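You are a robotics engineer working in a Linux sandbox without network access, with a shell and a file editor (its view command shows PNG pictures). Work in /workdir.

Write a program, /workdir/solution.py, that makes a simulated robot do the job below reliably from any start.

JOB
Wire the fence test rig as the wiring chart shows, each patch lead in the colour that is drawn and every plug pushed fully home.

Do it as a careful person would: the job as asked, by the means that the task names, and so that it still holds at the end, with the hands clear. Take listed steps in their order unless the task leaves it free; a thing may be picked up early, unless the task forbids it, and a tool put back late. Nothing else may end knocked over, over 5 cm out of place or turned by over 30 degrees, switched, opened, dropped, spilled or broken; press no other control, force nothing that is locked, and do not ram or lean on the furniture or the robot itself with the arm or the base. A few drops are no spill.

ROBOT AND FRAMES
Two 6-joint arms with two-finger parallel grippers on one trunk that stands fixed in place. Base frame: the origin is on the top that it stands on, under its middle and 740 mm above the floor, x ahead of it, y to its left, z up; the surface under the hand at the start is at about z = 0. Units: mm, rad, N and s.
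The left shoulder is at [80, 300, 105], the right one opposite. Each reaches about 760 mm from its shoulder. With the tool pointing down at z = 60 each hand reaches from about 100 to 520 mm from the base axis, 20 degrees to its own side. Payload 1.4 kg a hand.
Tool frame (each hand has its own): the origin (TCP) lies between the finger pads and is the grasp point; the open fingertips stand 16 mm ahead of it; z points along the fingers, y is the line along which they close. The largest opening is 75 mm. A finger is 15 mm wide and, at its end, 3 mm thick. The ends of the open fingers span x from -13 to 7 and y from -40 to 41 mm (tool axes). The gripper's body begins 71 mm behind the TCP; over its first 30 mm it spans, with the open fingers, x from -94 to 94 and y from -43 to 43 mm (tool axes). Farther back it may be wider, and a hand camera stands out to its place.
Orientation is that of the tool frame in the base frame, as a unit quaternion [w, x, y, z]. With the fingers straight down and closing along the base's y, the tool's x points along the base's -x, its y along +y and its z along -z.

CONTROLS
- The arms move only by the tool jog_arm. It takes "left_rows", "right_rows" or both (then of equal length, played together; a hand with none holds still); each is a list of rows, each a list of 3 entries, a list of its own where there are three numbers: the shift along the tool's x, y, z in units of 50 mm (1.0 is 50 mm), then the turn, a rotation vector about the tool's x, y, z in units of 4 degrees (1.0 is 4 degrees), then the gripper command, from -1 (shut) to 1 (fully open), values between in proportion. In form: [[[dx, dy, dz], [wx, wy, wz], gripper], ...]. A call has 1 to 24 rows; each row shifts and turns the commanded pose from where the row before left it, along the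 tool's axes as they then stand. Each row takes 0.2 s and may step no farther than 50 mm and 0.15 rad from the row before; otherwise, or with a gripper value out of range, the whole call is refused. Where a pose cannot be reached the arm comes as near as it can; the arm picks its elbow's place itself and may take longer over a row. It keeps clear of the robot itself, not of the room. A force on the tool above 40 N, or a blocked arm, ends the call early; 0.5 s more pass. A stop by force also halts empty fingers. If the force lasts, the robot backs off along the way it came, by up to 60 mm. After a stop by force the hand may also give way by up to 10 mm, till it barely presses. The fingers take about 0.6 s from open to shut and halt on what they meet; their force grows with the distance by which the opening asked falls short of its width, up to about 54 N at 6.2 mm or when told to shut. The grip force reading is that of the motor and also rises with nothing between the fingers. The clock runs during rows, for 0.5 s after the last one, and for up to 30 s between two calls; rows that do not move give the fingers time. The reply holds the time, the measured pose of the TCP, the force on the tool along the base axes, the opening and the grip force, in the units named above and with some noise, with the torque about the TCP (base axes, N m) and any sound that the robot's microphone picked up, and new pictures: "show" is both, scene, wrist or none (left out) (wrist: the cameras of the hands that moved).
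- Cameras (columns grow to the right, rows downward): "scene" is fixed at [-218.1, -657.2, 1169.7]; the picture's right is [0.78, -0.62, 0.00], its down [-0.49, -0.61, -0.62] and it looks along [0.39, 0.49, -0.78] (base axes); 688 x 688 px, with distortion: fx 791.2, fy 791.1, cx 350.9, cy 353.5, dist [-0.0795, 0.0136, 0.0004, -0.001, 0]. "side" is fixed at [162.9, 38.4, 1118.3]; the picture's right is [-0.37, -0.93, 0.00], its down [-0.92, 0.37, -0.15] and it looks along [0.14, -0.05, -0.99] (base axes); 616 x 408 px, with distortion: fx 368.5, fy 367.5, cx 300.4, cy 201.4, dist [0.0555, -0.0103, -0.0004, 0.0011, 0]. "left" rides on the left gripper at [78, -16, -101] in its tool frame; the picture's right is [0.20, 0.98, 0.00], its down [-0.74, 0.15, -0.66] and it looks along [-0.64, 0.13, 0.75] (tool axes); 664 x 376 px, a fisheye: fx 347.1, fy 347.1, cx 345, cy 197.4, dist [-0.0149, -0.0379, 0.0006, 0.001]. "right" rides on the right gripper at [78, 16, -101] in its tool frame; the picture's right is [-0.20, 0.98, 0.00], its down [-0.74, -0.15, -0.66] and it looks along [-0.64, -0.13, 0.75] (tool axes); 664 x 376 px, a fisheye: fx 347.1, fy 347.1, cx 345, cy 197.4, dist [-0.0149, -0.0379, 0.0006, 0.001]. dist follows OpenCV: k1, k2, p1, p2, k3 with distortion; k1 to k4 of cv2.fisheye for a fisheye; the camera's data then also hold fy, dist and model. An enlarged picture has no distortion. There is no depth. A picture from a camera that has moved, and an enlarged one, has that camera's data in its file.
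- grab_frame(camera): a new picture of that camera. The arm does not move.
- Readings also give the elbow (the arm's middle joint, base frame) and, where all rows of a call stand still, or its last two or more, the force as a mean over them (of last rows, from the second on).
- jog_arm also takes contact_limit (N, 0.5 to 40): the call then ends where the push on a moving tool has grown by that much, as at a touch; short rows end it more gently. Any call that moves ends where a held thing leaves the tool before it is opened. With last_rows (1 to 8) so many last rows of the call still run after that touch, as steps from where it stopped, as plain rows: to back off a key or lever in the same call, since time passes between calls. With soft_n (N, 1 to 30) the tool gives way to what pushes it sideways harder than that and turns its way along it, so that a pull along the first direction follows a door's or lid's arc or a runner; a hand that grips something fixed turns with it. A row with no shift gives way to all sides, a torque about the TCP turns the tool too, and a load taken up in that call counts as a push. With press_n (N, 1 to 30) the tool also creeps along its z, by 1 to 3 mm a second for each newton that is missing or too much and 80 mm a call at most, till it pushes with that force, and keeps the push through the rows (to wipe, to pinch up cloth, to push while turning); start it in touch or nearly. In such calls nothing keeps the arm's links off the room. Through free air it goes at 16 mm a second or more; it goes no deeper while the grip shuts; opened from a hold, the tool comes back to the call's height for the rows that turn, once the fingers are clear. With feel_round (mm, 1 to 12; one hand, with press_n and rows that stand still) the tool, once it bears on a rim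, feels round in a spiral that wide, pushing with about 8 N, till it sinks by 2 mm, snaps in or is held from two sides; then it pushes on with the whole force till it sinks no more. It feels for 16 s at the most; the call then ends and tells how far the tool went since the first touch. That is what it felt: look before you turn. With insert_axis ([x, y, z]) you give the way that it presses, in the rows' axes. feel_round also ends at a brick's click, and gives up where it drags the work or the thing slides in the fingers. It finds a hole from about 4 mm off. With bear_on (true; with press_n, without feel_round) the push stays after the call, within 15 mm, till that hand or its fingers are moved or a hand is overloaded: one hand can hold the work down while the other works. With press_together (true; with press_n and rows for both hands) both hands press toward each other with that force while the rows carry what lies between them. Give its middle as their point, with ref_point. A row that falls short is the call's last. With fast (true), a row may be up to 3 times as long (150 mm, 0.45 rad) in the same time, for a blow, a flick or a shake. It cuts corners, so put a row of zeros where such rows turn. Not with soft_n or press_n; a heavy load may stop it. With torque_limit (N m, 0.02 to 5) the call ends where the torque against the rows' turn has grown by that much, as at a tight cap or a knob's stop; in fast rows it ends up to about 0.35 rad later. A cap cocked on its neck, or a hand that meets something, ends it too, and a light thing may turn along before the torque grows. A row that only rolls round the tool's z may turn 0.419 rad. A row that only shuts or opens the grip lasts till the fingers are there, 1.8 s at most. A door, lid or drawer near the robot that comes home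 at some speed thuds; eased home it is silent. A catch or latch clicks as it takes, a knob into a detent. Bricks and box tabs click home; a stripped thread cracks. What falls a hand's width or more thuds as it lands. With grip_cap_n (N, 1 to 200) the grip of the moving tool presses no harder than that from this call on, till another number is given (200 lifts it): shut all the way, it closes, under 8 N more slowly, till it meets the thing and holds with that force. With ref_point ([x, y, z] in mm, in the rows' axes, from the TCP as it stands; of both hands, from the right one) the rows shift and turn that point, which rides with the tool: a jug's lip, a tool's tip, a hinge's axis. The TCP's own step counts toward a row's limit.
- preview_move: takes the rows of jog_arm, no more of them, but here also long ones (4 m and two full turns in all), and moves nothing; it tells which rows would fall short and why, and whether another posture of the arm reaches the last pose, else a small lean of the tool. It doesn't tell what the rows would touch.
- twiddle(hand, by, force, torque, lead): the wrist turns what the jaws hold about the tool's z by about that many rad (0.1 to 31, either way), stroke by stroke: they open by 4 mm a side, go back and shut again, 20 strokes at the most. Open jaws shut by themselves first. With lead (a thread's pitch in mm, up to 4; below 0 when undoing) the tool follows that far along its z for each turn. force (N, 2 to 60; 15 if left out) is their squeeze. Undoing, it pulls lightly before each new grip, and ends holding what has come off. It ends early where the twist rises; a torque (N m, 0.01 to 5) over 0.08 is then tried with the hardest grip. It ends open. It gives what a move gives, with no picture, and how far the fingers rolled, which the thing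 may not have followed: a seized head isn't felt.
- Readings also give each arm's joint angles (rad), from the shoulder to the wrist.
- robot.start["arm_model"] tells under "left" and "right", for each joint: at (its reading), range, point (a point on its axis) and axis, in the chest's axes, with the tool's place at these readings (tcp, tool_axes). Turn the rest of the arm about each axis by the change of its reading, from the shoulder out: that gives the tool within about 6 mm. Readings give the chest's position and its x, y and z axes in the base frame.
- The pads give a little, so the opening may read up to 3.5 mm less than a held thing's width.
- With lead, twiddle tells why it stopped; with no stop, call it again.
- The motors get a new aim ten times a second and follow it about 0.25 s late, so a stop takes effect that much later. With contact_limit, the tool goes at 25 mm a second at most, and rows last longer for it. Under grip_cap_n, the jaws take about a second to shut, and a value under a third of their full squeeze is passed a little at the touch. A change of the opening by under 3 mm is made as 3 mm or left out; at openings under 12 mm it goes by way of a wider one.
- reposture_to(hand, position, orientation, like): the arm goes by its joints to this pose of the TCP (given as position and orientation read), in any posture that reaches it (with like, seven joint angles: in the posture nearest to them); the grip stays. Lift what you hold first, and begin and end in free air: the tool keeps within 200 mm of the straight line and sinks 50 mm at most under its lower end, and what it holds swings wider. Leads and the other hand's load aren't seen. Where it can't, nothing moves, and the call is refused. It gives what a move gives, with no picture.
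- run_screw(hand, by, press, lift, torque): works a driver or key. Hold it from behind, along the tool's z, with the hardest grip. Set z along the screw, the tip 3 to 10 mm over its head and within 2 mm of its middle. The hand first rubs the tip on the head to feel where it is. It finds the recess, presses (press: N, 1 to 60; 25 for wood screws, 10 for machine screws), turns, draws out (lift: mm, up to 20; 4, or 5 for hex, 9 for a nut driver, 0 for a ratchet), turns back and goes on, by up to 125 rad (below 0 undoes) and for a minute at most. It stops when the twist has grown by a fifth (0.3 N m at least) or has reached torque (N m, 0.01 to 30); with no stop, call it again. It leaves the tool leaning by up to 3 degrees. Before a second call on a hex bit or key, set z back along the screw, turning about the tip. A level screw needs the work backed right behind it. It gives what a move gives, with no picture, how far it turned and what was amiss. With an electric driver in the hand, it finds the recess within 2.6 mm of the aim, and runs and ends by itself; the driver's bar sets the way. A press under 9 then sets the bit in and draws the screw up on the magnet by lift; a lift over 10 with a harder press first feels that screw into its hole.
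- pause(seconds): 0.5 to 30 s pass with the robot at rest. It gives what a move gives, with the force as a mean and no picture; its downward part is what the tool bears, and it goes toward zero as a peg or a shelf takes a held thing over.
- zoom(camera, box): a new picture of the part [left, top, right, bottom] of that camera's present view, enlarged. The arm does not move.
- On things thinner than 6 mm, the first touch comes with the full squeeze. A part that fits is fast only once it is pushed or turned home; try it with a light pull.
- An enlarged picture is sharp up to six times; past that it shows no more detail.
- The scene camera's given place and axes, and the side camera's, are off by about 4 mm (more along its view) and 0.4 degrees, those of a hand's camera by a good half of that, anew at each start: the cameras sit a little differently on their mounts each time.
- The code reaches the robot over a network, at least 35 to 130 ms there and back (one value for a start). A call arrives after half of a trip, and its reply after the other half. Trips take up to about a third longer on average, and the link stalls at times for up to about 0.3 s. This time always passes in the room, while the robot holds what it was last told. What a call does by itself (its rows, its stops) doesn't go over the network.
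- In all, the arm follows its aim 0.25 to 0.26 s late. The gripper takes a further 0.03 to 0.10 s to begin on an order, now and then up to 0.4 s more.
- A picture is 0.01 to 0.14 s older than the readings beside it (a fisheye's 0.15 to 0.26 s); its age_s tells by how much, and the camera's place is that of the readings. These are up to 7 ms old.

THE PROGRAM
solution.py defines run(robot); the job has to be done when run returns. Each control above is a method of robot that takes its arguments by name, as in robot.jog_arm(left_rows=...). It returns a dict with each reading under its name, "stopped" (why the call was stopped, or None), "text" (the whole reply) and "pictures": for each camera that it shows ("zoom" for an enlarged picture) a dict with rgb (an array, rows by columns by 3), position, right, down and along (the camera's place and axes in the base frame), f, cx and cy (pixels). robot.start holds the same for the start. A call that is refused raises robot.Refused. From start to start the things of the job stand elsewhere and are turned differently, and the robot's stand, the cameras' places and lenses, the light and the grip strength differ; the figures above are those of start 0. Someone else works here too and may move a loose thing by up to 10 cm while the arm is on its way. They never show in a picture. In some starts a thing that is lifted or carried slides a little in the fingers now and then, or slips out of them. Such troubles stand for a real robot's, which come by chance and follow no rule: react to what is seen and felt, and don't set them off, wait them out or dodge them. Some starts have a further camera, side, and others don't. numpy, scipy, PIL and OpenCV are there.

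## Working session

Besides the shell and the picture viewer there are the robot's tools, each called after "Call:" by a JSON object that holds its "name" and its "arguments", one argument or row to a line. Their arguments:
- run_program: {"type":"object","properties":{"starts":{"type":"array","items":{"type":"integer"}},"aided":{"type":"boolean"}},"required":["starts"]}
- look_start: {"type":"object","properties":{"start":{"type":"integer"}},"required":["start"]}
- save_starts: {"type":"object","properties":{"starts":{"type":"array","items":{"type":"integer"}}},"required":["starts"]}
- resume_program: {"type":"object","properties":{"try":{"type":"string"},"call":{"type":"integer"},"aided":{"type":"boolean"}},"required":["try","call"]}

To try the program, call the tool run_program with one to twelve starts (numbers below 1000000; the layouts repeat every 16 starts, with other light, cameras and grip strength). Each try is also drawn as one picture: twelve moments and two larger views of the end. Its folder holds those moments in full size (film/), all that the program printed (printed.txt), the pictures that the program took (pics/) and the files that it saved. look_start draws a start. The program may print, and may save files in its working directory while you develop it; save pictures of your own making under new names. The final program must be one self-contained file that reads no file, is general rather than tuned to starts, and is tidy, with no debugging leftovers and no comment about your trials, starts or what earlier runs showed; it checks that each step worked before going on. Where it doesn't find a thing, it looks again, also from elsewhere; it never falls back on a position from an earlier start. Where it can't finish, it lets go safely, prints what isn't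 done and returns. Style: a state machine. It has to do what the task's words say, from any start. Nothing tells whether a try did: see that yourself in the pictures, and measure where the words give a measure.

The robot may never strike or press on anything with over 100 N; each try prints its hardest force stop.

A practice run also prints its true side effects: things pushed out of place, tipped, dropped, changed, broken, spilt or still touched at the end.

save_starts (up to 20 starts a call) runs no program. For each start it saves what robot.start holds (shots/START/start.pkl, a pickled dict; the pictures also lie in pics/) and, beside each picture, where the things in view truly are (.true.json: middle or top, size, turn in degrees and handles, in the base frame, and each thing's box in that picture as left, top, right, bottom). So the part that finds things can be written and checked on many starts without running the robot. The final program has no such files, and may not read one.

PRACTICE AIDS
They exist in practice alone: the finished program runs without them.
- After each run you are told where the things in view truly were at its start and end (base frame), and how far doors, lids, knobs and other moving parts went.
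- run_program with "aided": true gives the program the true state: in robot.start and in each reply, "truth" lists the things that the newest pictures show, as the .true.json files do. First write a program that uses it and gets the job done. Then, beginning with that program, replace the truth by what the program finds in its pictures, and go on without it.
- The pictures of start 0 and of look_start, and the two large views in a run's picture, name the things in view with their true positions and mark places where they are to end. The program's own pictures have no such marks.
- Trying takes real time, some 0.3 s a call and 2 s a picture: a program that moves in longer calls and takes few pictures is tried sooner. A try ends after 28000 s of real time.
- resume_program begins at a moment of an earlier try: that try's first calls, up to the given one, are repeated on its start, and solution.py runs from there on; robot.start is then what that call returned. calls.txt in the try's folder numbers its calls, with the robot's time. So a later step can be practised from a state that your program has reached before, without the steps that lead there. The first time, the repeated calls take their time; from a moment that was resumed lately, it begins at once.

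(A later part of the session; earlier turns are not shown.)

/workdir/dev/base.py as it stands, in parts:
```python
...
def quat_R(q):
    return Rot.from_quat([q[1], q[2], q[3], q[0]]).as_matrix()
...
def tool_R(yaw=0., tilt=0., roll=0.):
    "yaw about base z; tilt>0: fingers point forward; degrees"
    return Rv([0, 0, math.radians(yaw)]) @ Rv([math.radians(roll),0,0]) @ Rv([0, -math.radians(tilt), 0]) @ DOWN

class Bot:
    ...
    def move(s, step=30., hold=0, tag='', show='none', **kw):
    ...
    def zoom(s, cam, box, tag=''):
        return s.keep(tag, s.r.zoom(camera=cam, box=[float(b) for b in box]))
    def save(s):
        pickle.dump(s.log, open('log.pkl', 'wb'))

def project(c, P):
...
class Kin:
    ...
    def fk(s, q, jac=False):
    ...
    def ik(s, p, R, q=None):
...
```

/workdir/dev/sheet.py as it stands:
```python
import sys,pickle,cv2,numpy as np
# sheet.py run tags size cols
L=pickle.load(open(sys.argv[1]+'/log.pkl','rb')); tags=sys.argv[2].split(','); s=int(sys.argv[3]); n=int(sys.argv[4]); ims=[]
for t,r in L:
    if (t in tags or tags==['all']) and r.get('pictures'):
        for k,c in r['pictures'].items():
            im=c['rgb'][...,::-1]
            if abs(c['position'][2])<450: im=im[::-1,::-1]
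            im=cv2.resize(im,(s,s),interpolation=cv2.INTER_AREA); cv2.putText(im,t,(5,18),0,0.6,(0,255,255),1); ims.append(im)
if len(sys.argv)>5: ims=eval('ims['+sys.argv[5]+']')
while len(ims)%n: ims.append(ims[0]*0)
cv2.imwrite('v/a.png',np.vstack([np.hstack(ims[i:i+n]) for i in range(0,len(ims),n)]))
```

View /workdir/v/a.png

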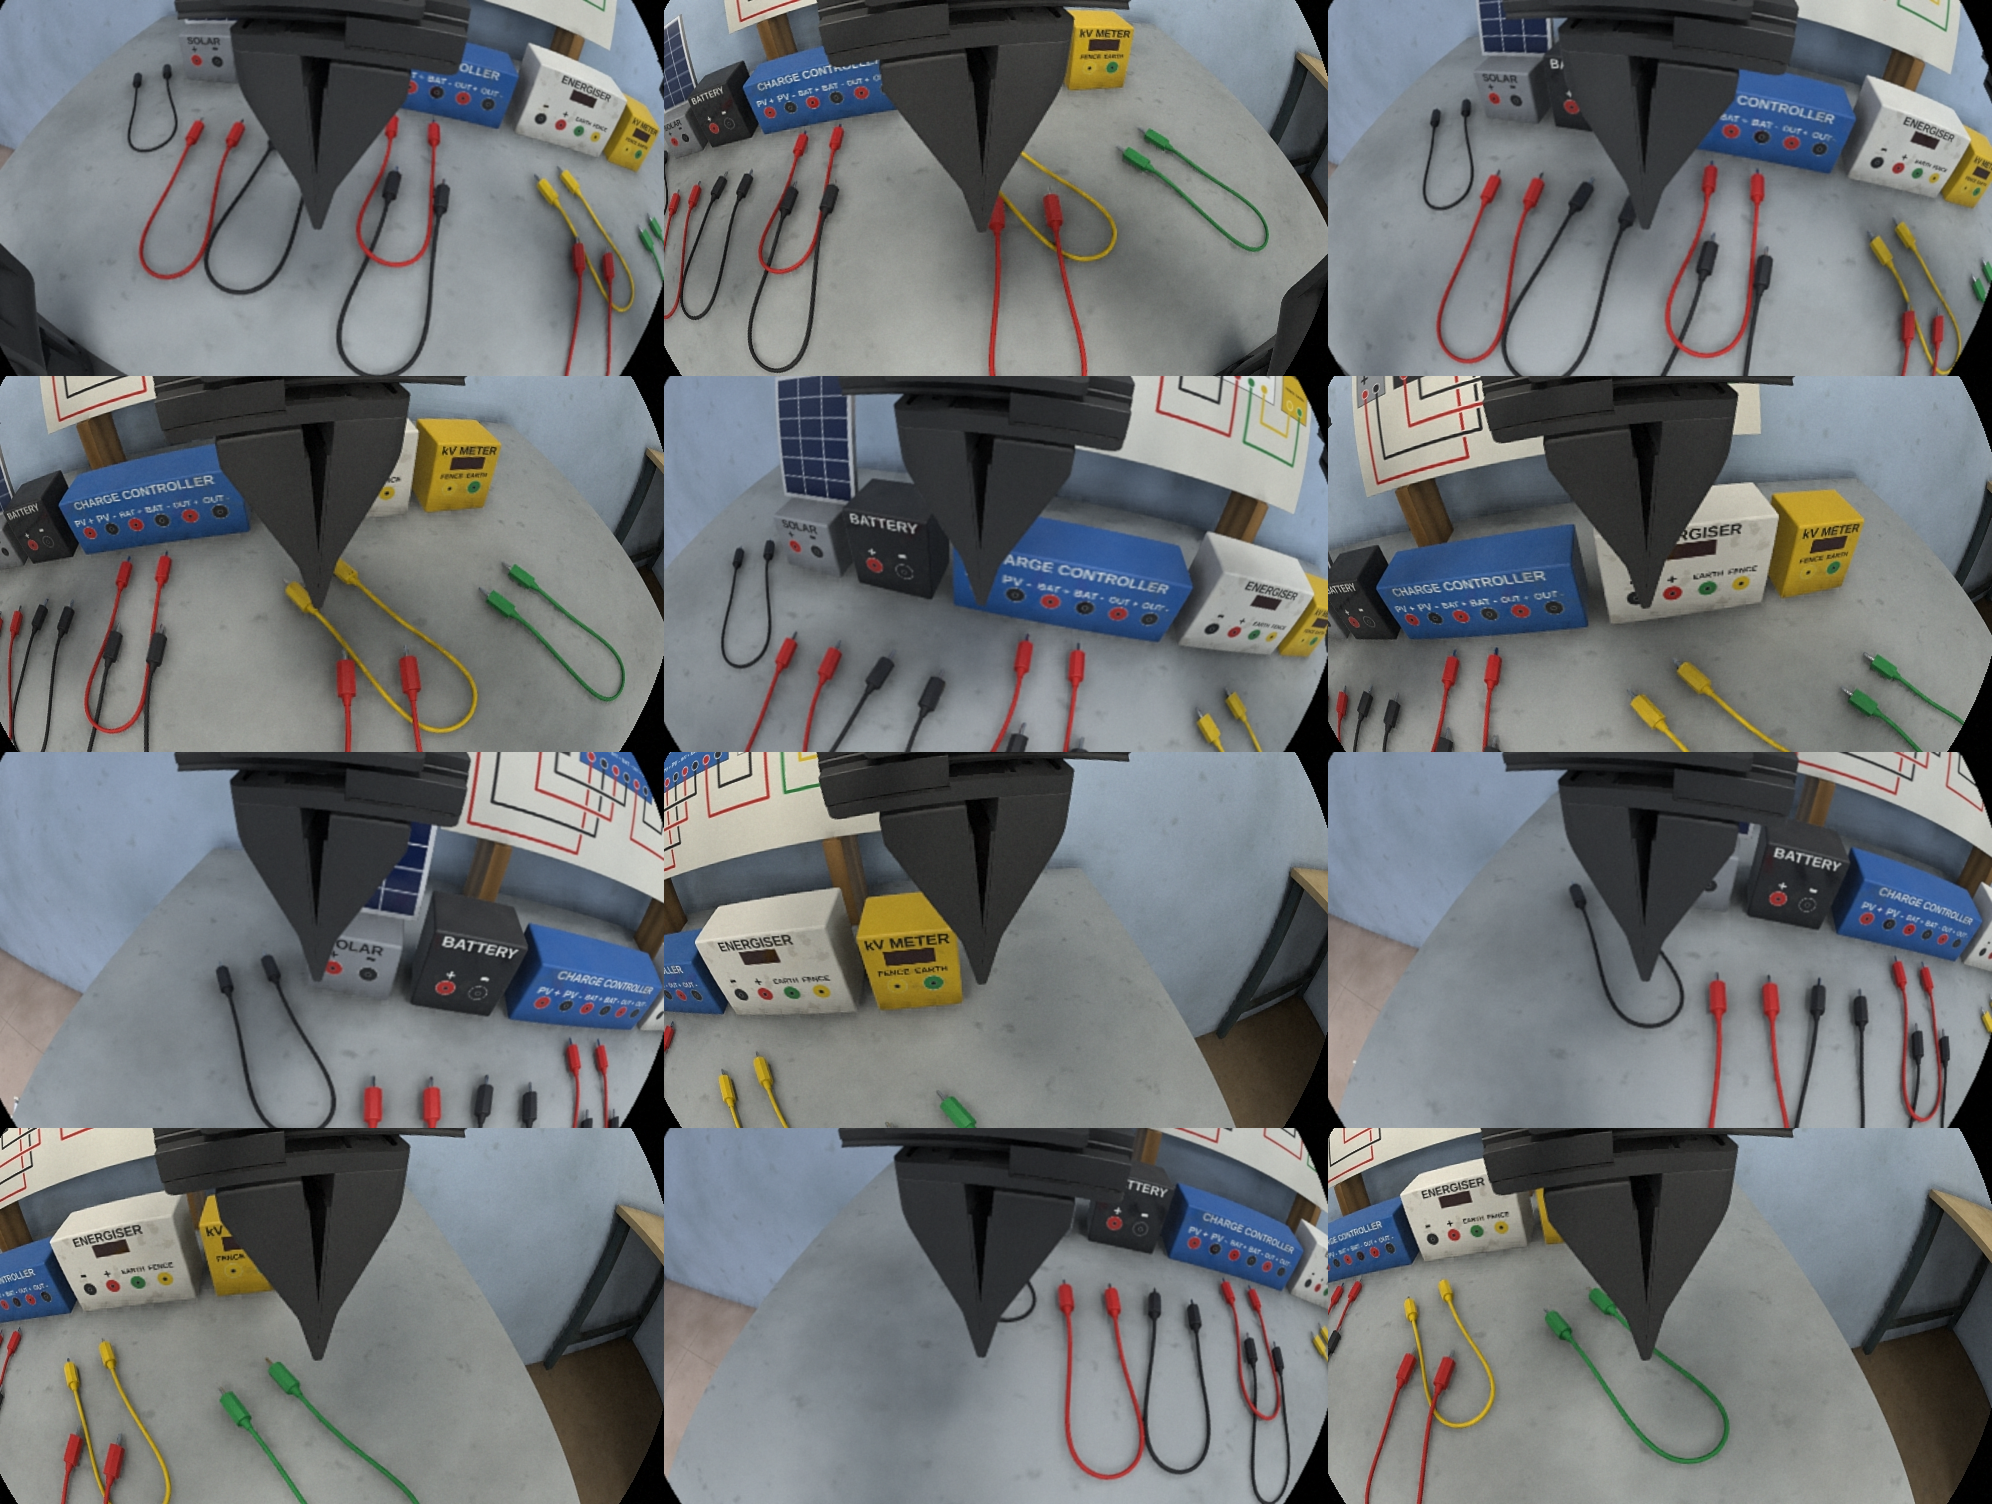

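```bash
cd /workdir && cat > dev/s2.py <<'EOF'
import sys,pickle,cv2,numpy as np
L=pickle.load(open('runs/013_start0/log.pkl','rb'))
own=[r['pictures']['zoom']['rgb'][::-1,::-1,::-1] for t,r in L if t=='own' and 'zoom' in r['pictures']]
up=[r['pictures']['zoom']['rgb'][::-1,::-1,::-1] for t,r in L if t=='up' and r.get('pictures')]
def enh(a,s): return cv2.resize(np.clip((a.astype(float)-25)*3,0,255).astype(np.uint8),None,fx=s,fy=s,interpolation=cv2.INTER_CUBIC)
a=enh(own[2][130:460,220:550],2.7); b=enh(up[0][230:560,230:560],2.7)
cv2.imwrite('v/a.png',np.hstack([a,b]))
EOF
python3 dev/s2.py; python3 - <<'EOF'
import pickle
L=pickle.load(open('/workdir/runs/003_start0/log.pkl','rb'))
print([(t,list(r['pictures'])) for t,r in L if r.get('pictures')])
EOF
python3 dev/sheet.py runs/003_start0 finger 660 3; cp v/a.png v/b.png; python3 dev/s2.py
```

```text
[('face_left', ['zoom']), ('cal_left', ['zoom']), ('face_left', ['zoom']), ('cal_left', ['zoom']), ('face_left', ['zoom']), ('cal_left', ['zoom']), ('face_left', ['zoom']), ('cal_left', ['zoom']), ('face_left', ['zoom']), ('cal_left', ['zoom']), ('cal_left', ['zoom']), ('cal_left', ['zoom']), ('cal_left', ['zoom']), ('cal_left', ['zoom']), ('cal_left', ['zoom']), ('cal_left', ['zoom']), ('cal_left', ['zoom']), ('cal_left', ['zoom']), ('cal_left', ['zoom']), ('cal_left', ['zoom']), ('face_right', ['zoom']), ('cal_right', ['zoom']), ('face_right', ['zoom']), ('cal_right', ['zoom']), ('face_right', ['zoom']), ('cal_right', ['zoom']), ('face_right', ['zoom']), ('cal_right', ['zoom']), ('face_right', ['zoom']), ('cal_right', ['zoom']), ('cal_right', ['zoom']), ('cal_right', ['zoom']), ('cal_right', ['zoom']), ('cal_right', ['zoom']), ('cal_right', ['zoom']), ('cal_right', ['zoom']), ('cal_right', ['zoom']), ('cal_right', ['zoom']),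 ('cal_right', ['zoom']), ('cal_right', ['zoom']), ('small', ['zoom']), ('small', ['zoom']), ('small', ['zoom']), ('small', ['zoom']), ('small', ['zoom']), ('small', ['zoom']), ('small', ['zoom']), ('small', ['zoom']), ('small', ['zoom']), ('small', ['zoom']), ('small', ['zoom']), ('small', ['zoom']), ('small', ['zoom']), ('small', ['zoom']), ('small', ['zoom']), ('small', ['zoom']), ('small', ['zoom']), ('small', ['zoom']), ('small', ['zoom']), ('small', ['zoom']), ('small', ['zoom']), ('small', ['zoom']), ('finger', ['zoom']), ('finger', ['zoom']), ('finger', ['zoom'])]
```

View /workdir/v/a.png

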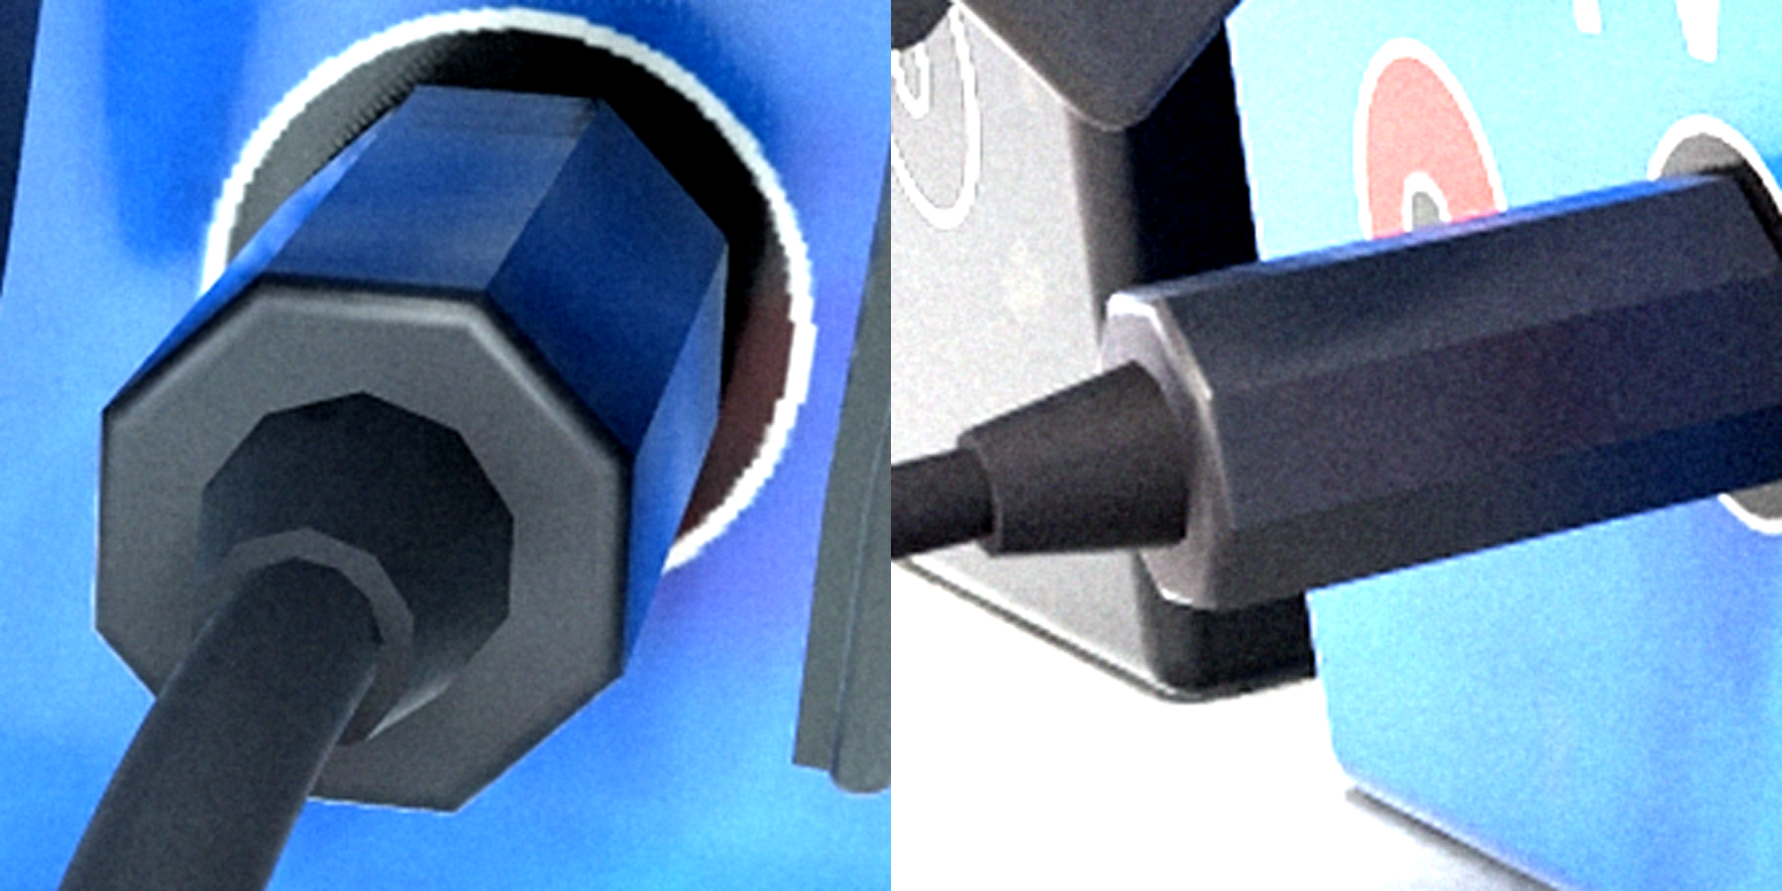

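View /workdir/v/b.png

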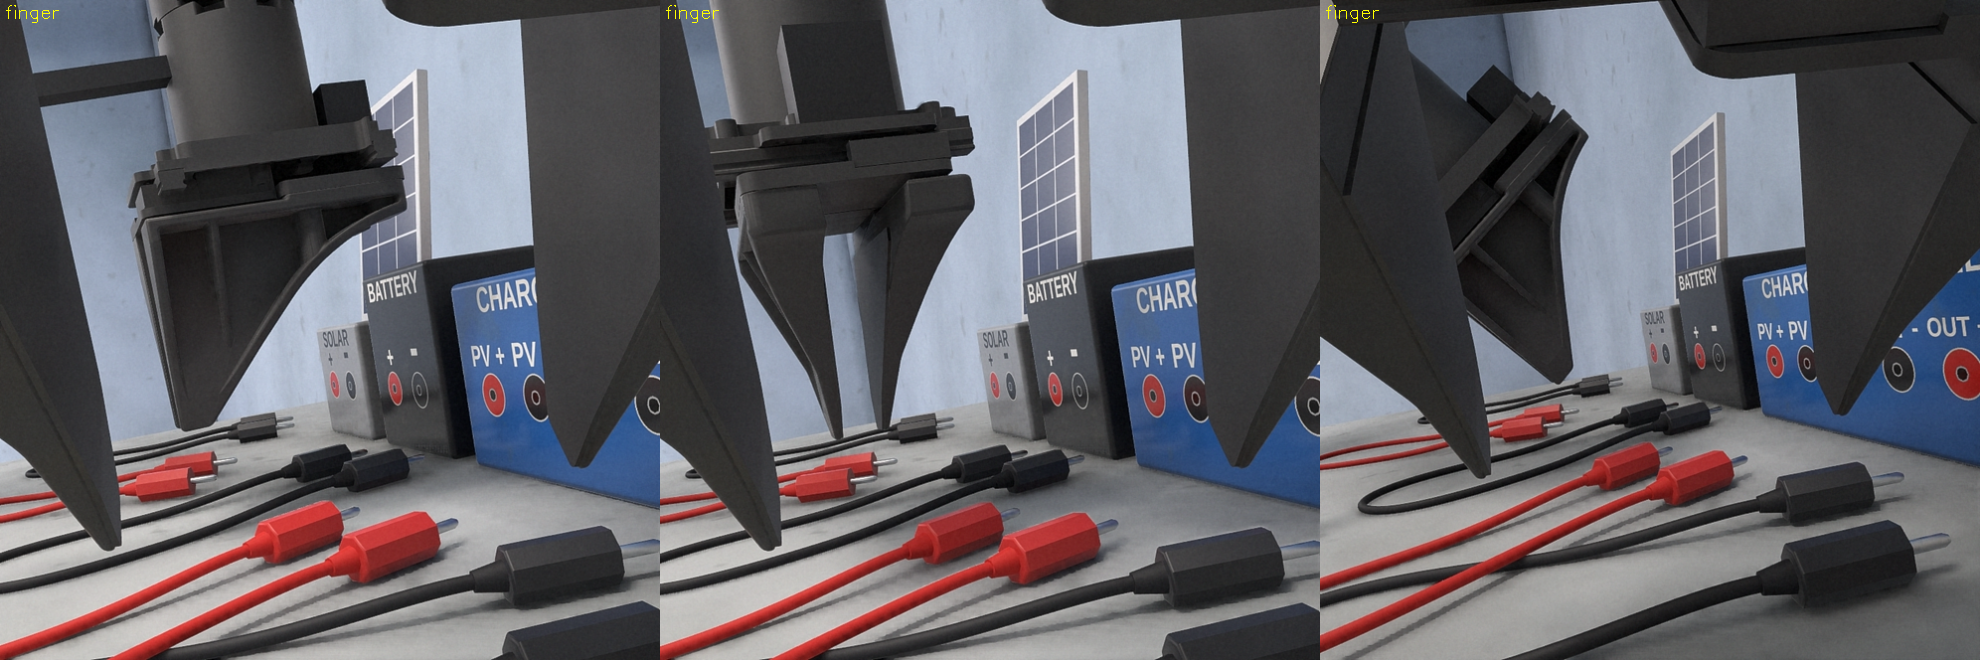

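```bash
cd /workdir && cat > dev/e13.py <<'EOF'
def run(robot):
    b = Bot(robot)
    try:
        b.move(left=([300, 300, 150], tool_R(0, 25)), right=([330, -300, 150], tool_R(0, 25)), tag='up')
        b.move(left=([300, 170, 60], tool_R(0, 40), -0.35), right=([270, -60, 80], tool_R(80, 40), 1), tag='m', hold=3)
        b.zoom('right', [170, 20, 520, 370], 'side'); b.zoom('right', [314, 20, 664, 370], 'side')
        b.move(left=([330, 170, 80], tool_R(0, 0), -0.35), tag='m', hold=3)
        b.zoom('right', [170, 20, 520, 370], 'side')
        b.move(left=([300, 170, 80], tool_R(90, 0), 1), tag='m', hold=3)
        b.zoom('right', [170, 20, 520, 370], 'side')
        b.move(left=([300, 170, 80], tool_R(-90, 0), -0.35), tag='m', hold=3)
        b.zoom('right', [170, 20, 520, 370], 'side')
        b.move(left=([330, 150, 60], tool_R(0, 40), -0.35), right=([330, -300, 150], tool_R(0, 25)), tag='m', hold=3)
        c = robot.start['pictures']['scene']; u, v = project(c, [260, 150, 100])[0]
        b.zoom('scene', [u - 90, v - 90, u + 90, v + 90], 'side')
    finally:
        b.log.insert(0, ('start', robot.start)); b.save()
EOF
cat dev/base.py dev/e13.py > solution.py
```

```text
(no output)
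```

Call:
{"name": "run_program", "arguments": {
  "starts": [0]
}}

```text
start 0: the program ran to its end; ended at 21 s after 12 calls; force stops 0; side effects: none; picture: runs/014_start0/film.png
truly, at the start (base frame, mm): red patch lead middle [206.0, 272.0, 3.0]; red plug middle [314.0, 252.0, 7.0], turned -114.0 degrees; red plug middle [294.0, 207.0, 7.0], turned -114.0 degrees; black patch lead middle [282.0, 417.0, 3.0]; black plug middle [393.0, 415.0, 7.0], turned -104.0 degrees; black plug middle [380.0, 366.0, 7.0], turned -104.0 degrees; red patch lead middle [230.0, -12.0, 5.0]; red plug middle [322.0, 47.0, 7.0], turned -68.0 degrees; red plug middle [339.0, 4.0, 7.0], turned -73.0 degrees; black patch lead middle [270.0, 125.0, 3.0]; black plug middle [370.0, 172.0, 7.0], turned -78.0 degrees; black plug middle [381.0, 124.0, 7.0], turned -78.0 degrees; red patch lead middle [252.0, -293.0, 6.0]; red plug middle [349.0, -243.0, 7.0], turned -74.0 degrees; red plug middle [362.0, -284.0, 8.0], turned -77.0 degrees; black patch lead middle [247.0, -49.0, 3.0]
truly, at the end (base frame, mm): red patch lead middle [206.0, 272.0, 3.0]; red plug middle [314.0, 252.0, 7.0], turned -114.0 degrees; red plug middle [294.0, 207.0, 7.0], turned -114.0 degrees; black patch lead middle [282.0, 417.0, 3.0]; black plug middle [393.0, 415.0, 7.0], turned -104.0 degrees; black plug middle [380.0, 366.0, 7.0], turned -104.0 degrees; red patch lead middle [230.0, -12.0, 5.0]; red plug middle [322.0, 47.0, 7.0], turned -68.0 degrees; red plug middle [339.0, 4.0, 7.0], turned -73.0 degrees; black patch lead middle [270.0, 125.0, 3.0]; black plug middle [370.0, 172.0, 7.0], turned -78.0 degrees; black plug middle [381.0, 124.0, 7.0], turned -78.0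 degrees; red patch lead middle [252.0, -293.0, 6.0]; red plug middle [349.0, -243.0, 7.0], turned -74.0 degrees; red plug middle [362.0, -284.0, 8.0], turned -77.0 degrees; black patch lead middle [247.0, -49.0, 3.0]
up left t 1.4 cmd [300 300 150] err [ 1.4 -2.   0.8] rot [-0.17  0.04 -0.27] F [2.5, -0.8, 2.0] w 75.1 0.0 None
up right t 1.4 cmd [ 330 -300  150] err [1.1 1.9 1. ] rot [ 0.16 -0.18 -0.2 ] F [1.0, 0.7, 1.2] w 75.1 0.0 None
m left t 5.0 cmd [300 170  60] err [-0.5 -0.2  1. ] rot [-0.32  0.12 -0.12] F [0.1, 0.3, 2.1] w 24.0 0.2 None
m right t 5.0 cmd [270 -60  80] err [-1.5 -2.1 -0.5] rot [-0.31  0.18 -0.39] F [-1.1, -1.3, -1.1] w 75.1 0.1 None
m left t 7.6 cmd [330 170  80] err [-1.4  1.4  1.3] rot [ 0.11 -0.46  0.23] F [-2.3, 1.5, -0.7] w 24.0 0.1 None
m left t 11.6 cmd [300 170  80] err [ 2.5  1.  -0.4] rot [ 0.08 -0.08  0.08] F [2.0, 0.5, 1.1] w 75.1 0.0 None
m left t 17.1 cmd [300 170  80] err [ 1.3  0.7 -0.5] rot [0.16 0.16 0.65] F [1.3, -1.4, 1.0] w 24.8 0.0 None
m left t 21.3 cmd [330 150  60] err [ 0.7  0.  -0.5] rot [ 0.16  0.27 -0.43] F [0.9, -0.6, 0.3] w 24.8 0.0 None
m right t 21.3 cmd [ 330 -300  150] err [-2.4  0.6 -1. ] rot [ 0.1  -0.18  0.61] F [-0.8, 0.0, -0.6] w 75.1 0.1 None
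```

```bash
cd /workdir && cat > dev/s3.py <<'EOF'
exec(open('dev/base.py').read())
L=pickle.load(open('runs/014_start0/log.pkl','rb')); st=L[0][1]
OFF = {'left': np.radians([0.09, 0.09, 0.02, -1.1, -0.35, -0.51]), 'right': np.radians([-1.32, 0.18, 0.18, 0.01, -2.6, -0.47])}
K={h:Kin(st,h) for h in OFF}; ims=[]
for t,r in L[1:]:
    if 'left_position' in r: last=r
    if t!='side' or not r.get('pictures'): continue
    T={}
    for h in K:
        q,_=K[h].ik(np.array(last[h+'_position']),quat_R(last[h+'_orientation']),np.array(last[h+'_joint angles'])[Kin.J]); T[h]=(K[h].fk(q),K[h].fk(q+OFF[h]))
    c=dict(r['pictures']['zoom']); hand=c['position'][2]<500
    if hand:
        (p,R),(p2,R2)=T['right']; M=R2@R.T
        c['position']=p2+M@(np.array(c['position'])-p)
        for k in ('right','down','along'): c[k]=M@np.array(c[k])
    im=c['rgb'][...,::-1].astype(float); im=np.clip((im/255)**0.6*255,0,255).astype(np.uint8).copy(); p,R=T['left'][1]
    side=abs(R[1,1])>0.7
    for a in range(-100,121,20):
        for z in range(-160,21,20):
            u,v=project(c,p+R@([a,0,z] if side else [0,a,z]))[0]
            cv2.circle(im,(int(u),int(v)),2,(0,0,255) if a%100==0 or z%100==0 else (0,255,255),-1)
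    ims.append(im[::-1,::-1] if hand else im)
cv2.imwrite('v/a.png',np.vstack([np.hstack(ims[:3]),np.hstack([cv2.resize(i,(664,664)) for i in ims[3:]])]))
EOF
python3 dev/s3.py
```

```text
(no output)
```

View /workdir/v/a.png

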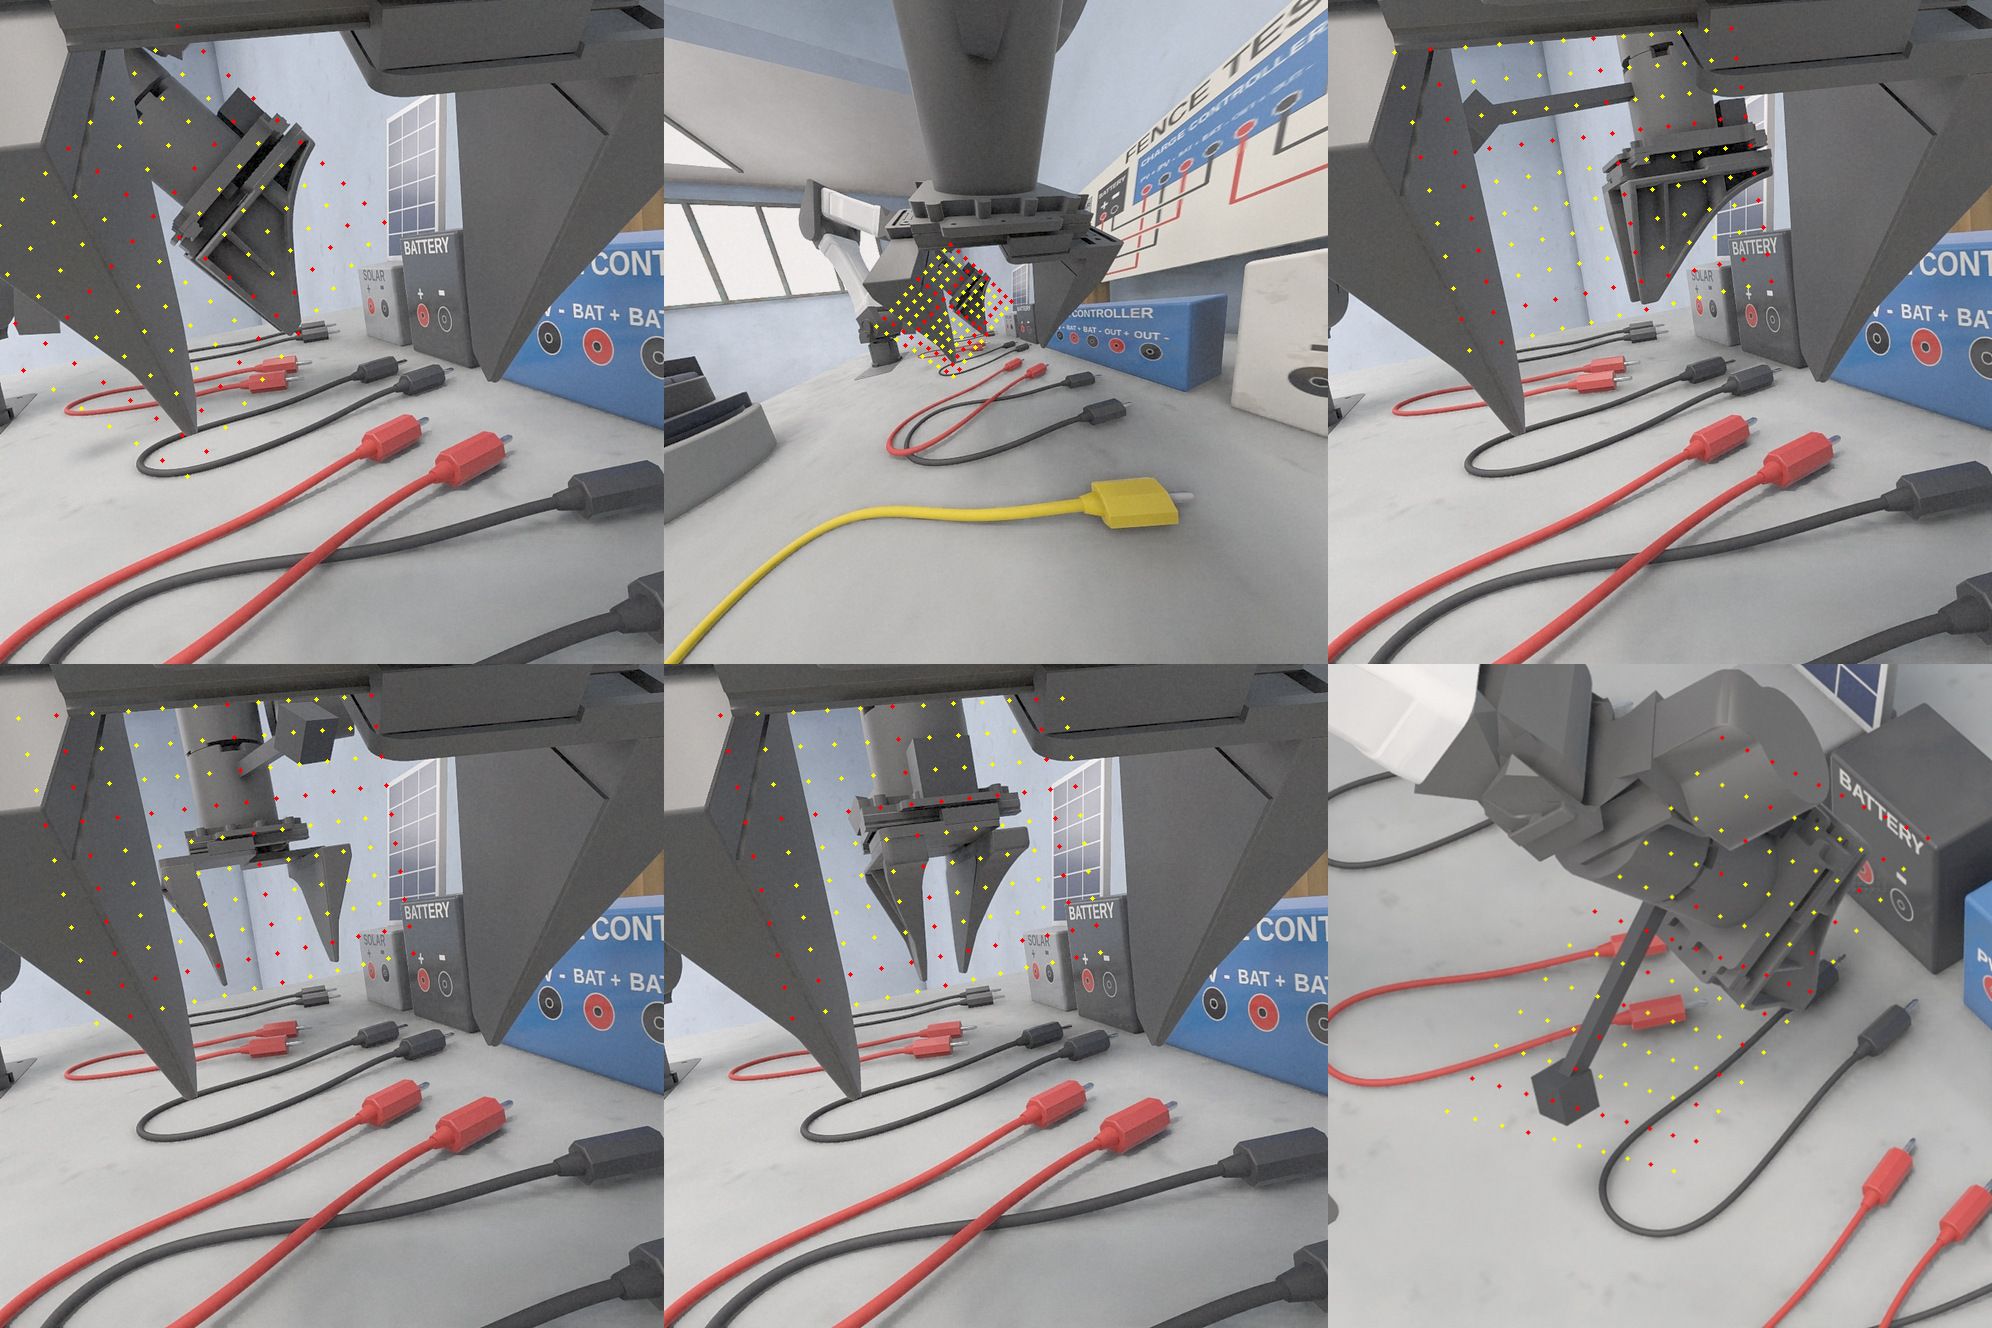

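```bash
cd /workdir && mkdir -p src && python3 - <<'EOF'
import pickle
L=pickle.load(open('runs/007_start3/log.pkl','rb'))
st=L[0][1]; print([k for k in st]); 
for n,c in st['pictures'].items(): print(n,{k:v for k,v in c.items() if k!='rgb'})
for t,r in L[1:]:
    if t=='cal_left': print({k:v for k,v in r['pictures']['zoom'].items() if k!='rgb'}, list(r)); break
print(st['left_position'],st['left_orientation'])
EOF
```

```text
['stopped', 'text', 'time', 'left_position', 'left_orientation', 'left_contact_force', 'left_torque', 'left_gripper_width', 'left_grip_force', 'left_joint angles', 'left_elbow', 'right_position', 'right_orientation', 'right_contact_force', 'right_torque', 'right_gripper_width', 'right_grip_force', 'right_joint angles', 'right_elbow', 'chest position', 'chest axes', 'truth', 'pictures', 'arm_model']
scene {'position': array([-620.6, 1156.6, 1057.5]), 'right': array([-0.7252, -0.6886,  0.    ]), 'down': array([-0.357 ,  0.376 , -0.8551]), 'along': array([ 0.5888, -0.6201, -0.5185]), 'f': 858.9, 'cx': 350.9, 'cy': 353.5, 'fy': 858.7, 'dist': array([-0.0795,  0.0136,  0.0004, -0.001 ,  0.    ]), 'model': 'radial', 'age_s': 0.086}
right {'position': array([ 322.5, -280.1,  228.7]), 'right': array([ 0.2099,  0.9777, -0.0023]), 'down': array([ 0.7513, -0.1597,  0.6403]), 'along': array([ 0.6256, -0.1361, -0.7681]), 'f': 347.1, 'cx': 345.0, 'cy': 197.4, 'fy': 347.1, 'dist': array([-0.0149, -0.0379,  0.0006,  0.001 ]), 'model': 'fisheye', 'age_s': 0.222}
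left {'position': array([320.6, 279.7, 224. ]), 'right': array([-0.2025,  0.9793, -0.0029]), 'down': array([0.7507, 0.1572, 0.6417]), 'along': array([ 0.6288,  0.1277, -0.767 ]), 'f': 347.1, 'cx': 345.0, 'cy': 197.4, 'fy': 347.1, 'dist': array([-0.0149, -0.0379,  0.0006,  0.001 ]), 'model': 'fisheye', 'age_s': 0.196}
side {'position': array([ 162.1,   -5.6, 1117.5]), 'right': array([ 0.2719, -0.9623,  0.    ]), 'down': array([-0.9405, -0.2657, -0.212 ]), 'along': array([ 0.204 ,  0.0576, -0.9773]), 'f': 437.0, 'cx': 300.4, 'cy': 201.4, 'fy': 435.8, 'dist': array([ 0.0555, -0.0103, -0.0004,  0.0011,  0.    ]), 'model': 'radial', 'age_s': 0.104}
{'position': array([107.4, 283.5, 266. ]), 'right': array([-0.1875,  0.9784, -0.0877]), 'down': array([0.3947, 0.1568, 0.9053]), 'along': array([ 0.8995,  0.1351, -0.4155]), 'f': 526.6, 'cx': 331.8, 'cy': 337.6, 'age_s': 0.207} ['stopped', 'text', '1.52 times; it has an f, cx and cy of its own', 'truth', 'pictures']
[396.6, 295.8, 121.9] [-0.01, 0.0, 1.0, -0.003]
```

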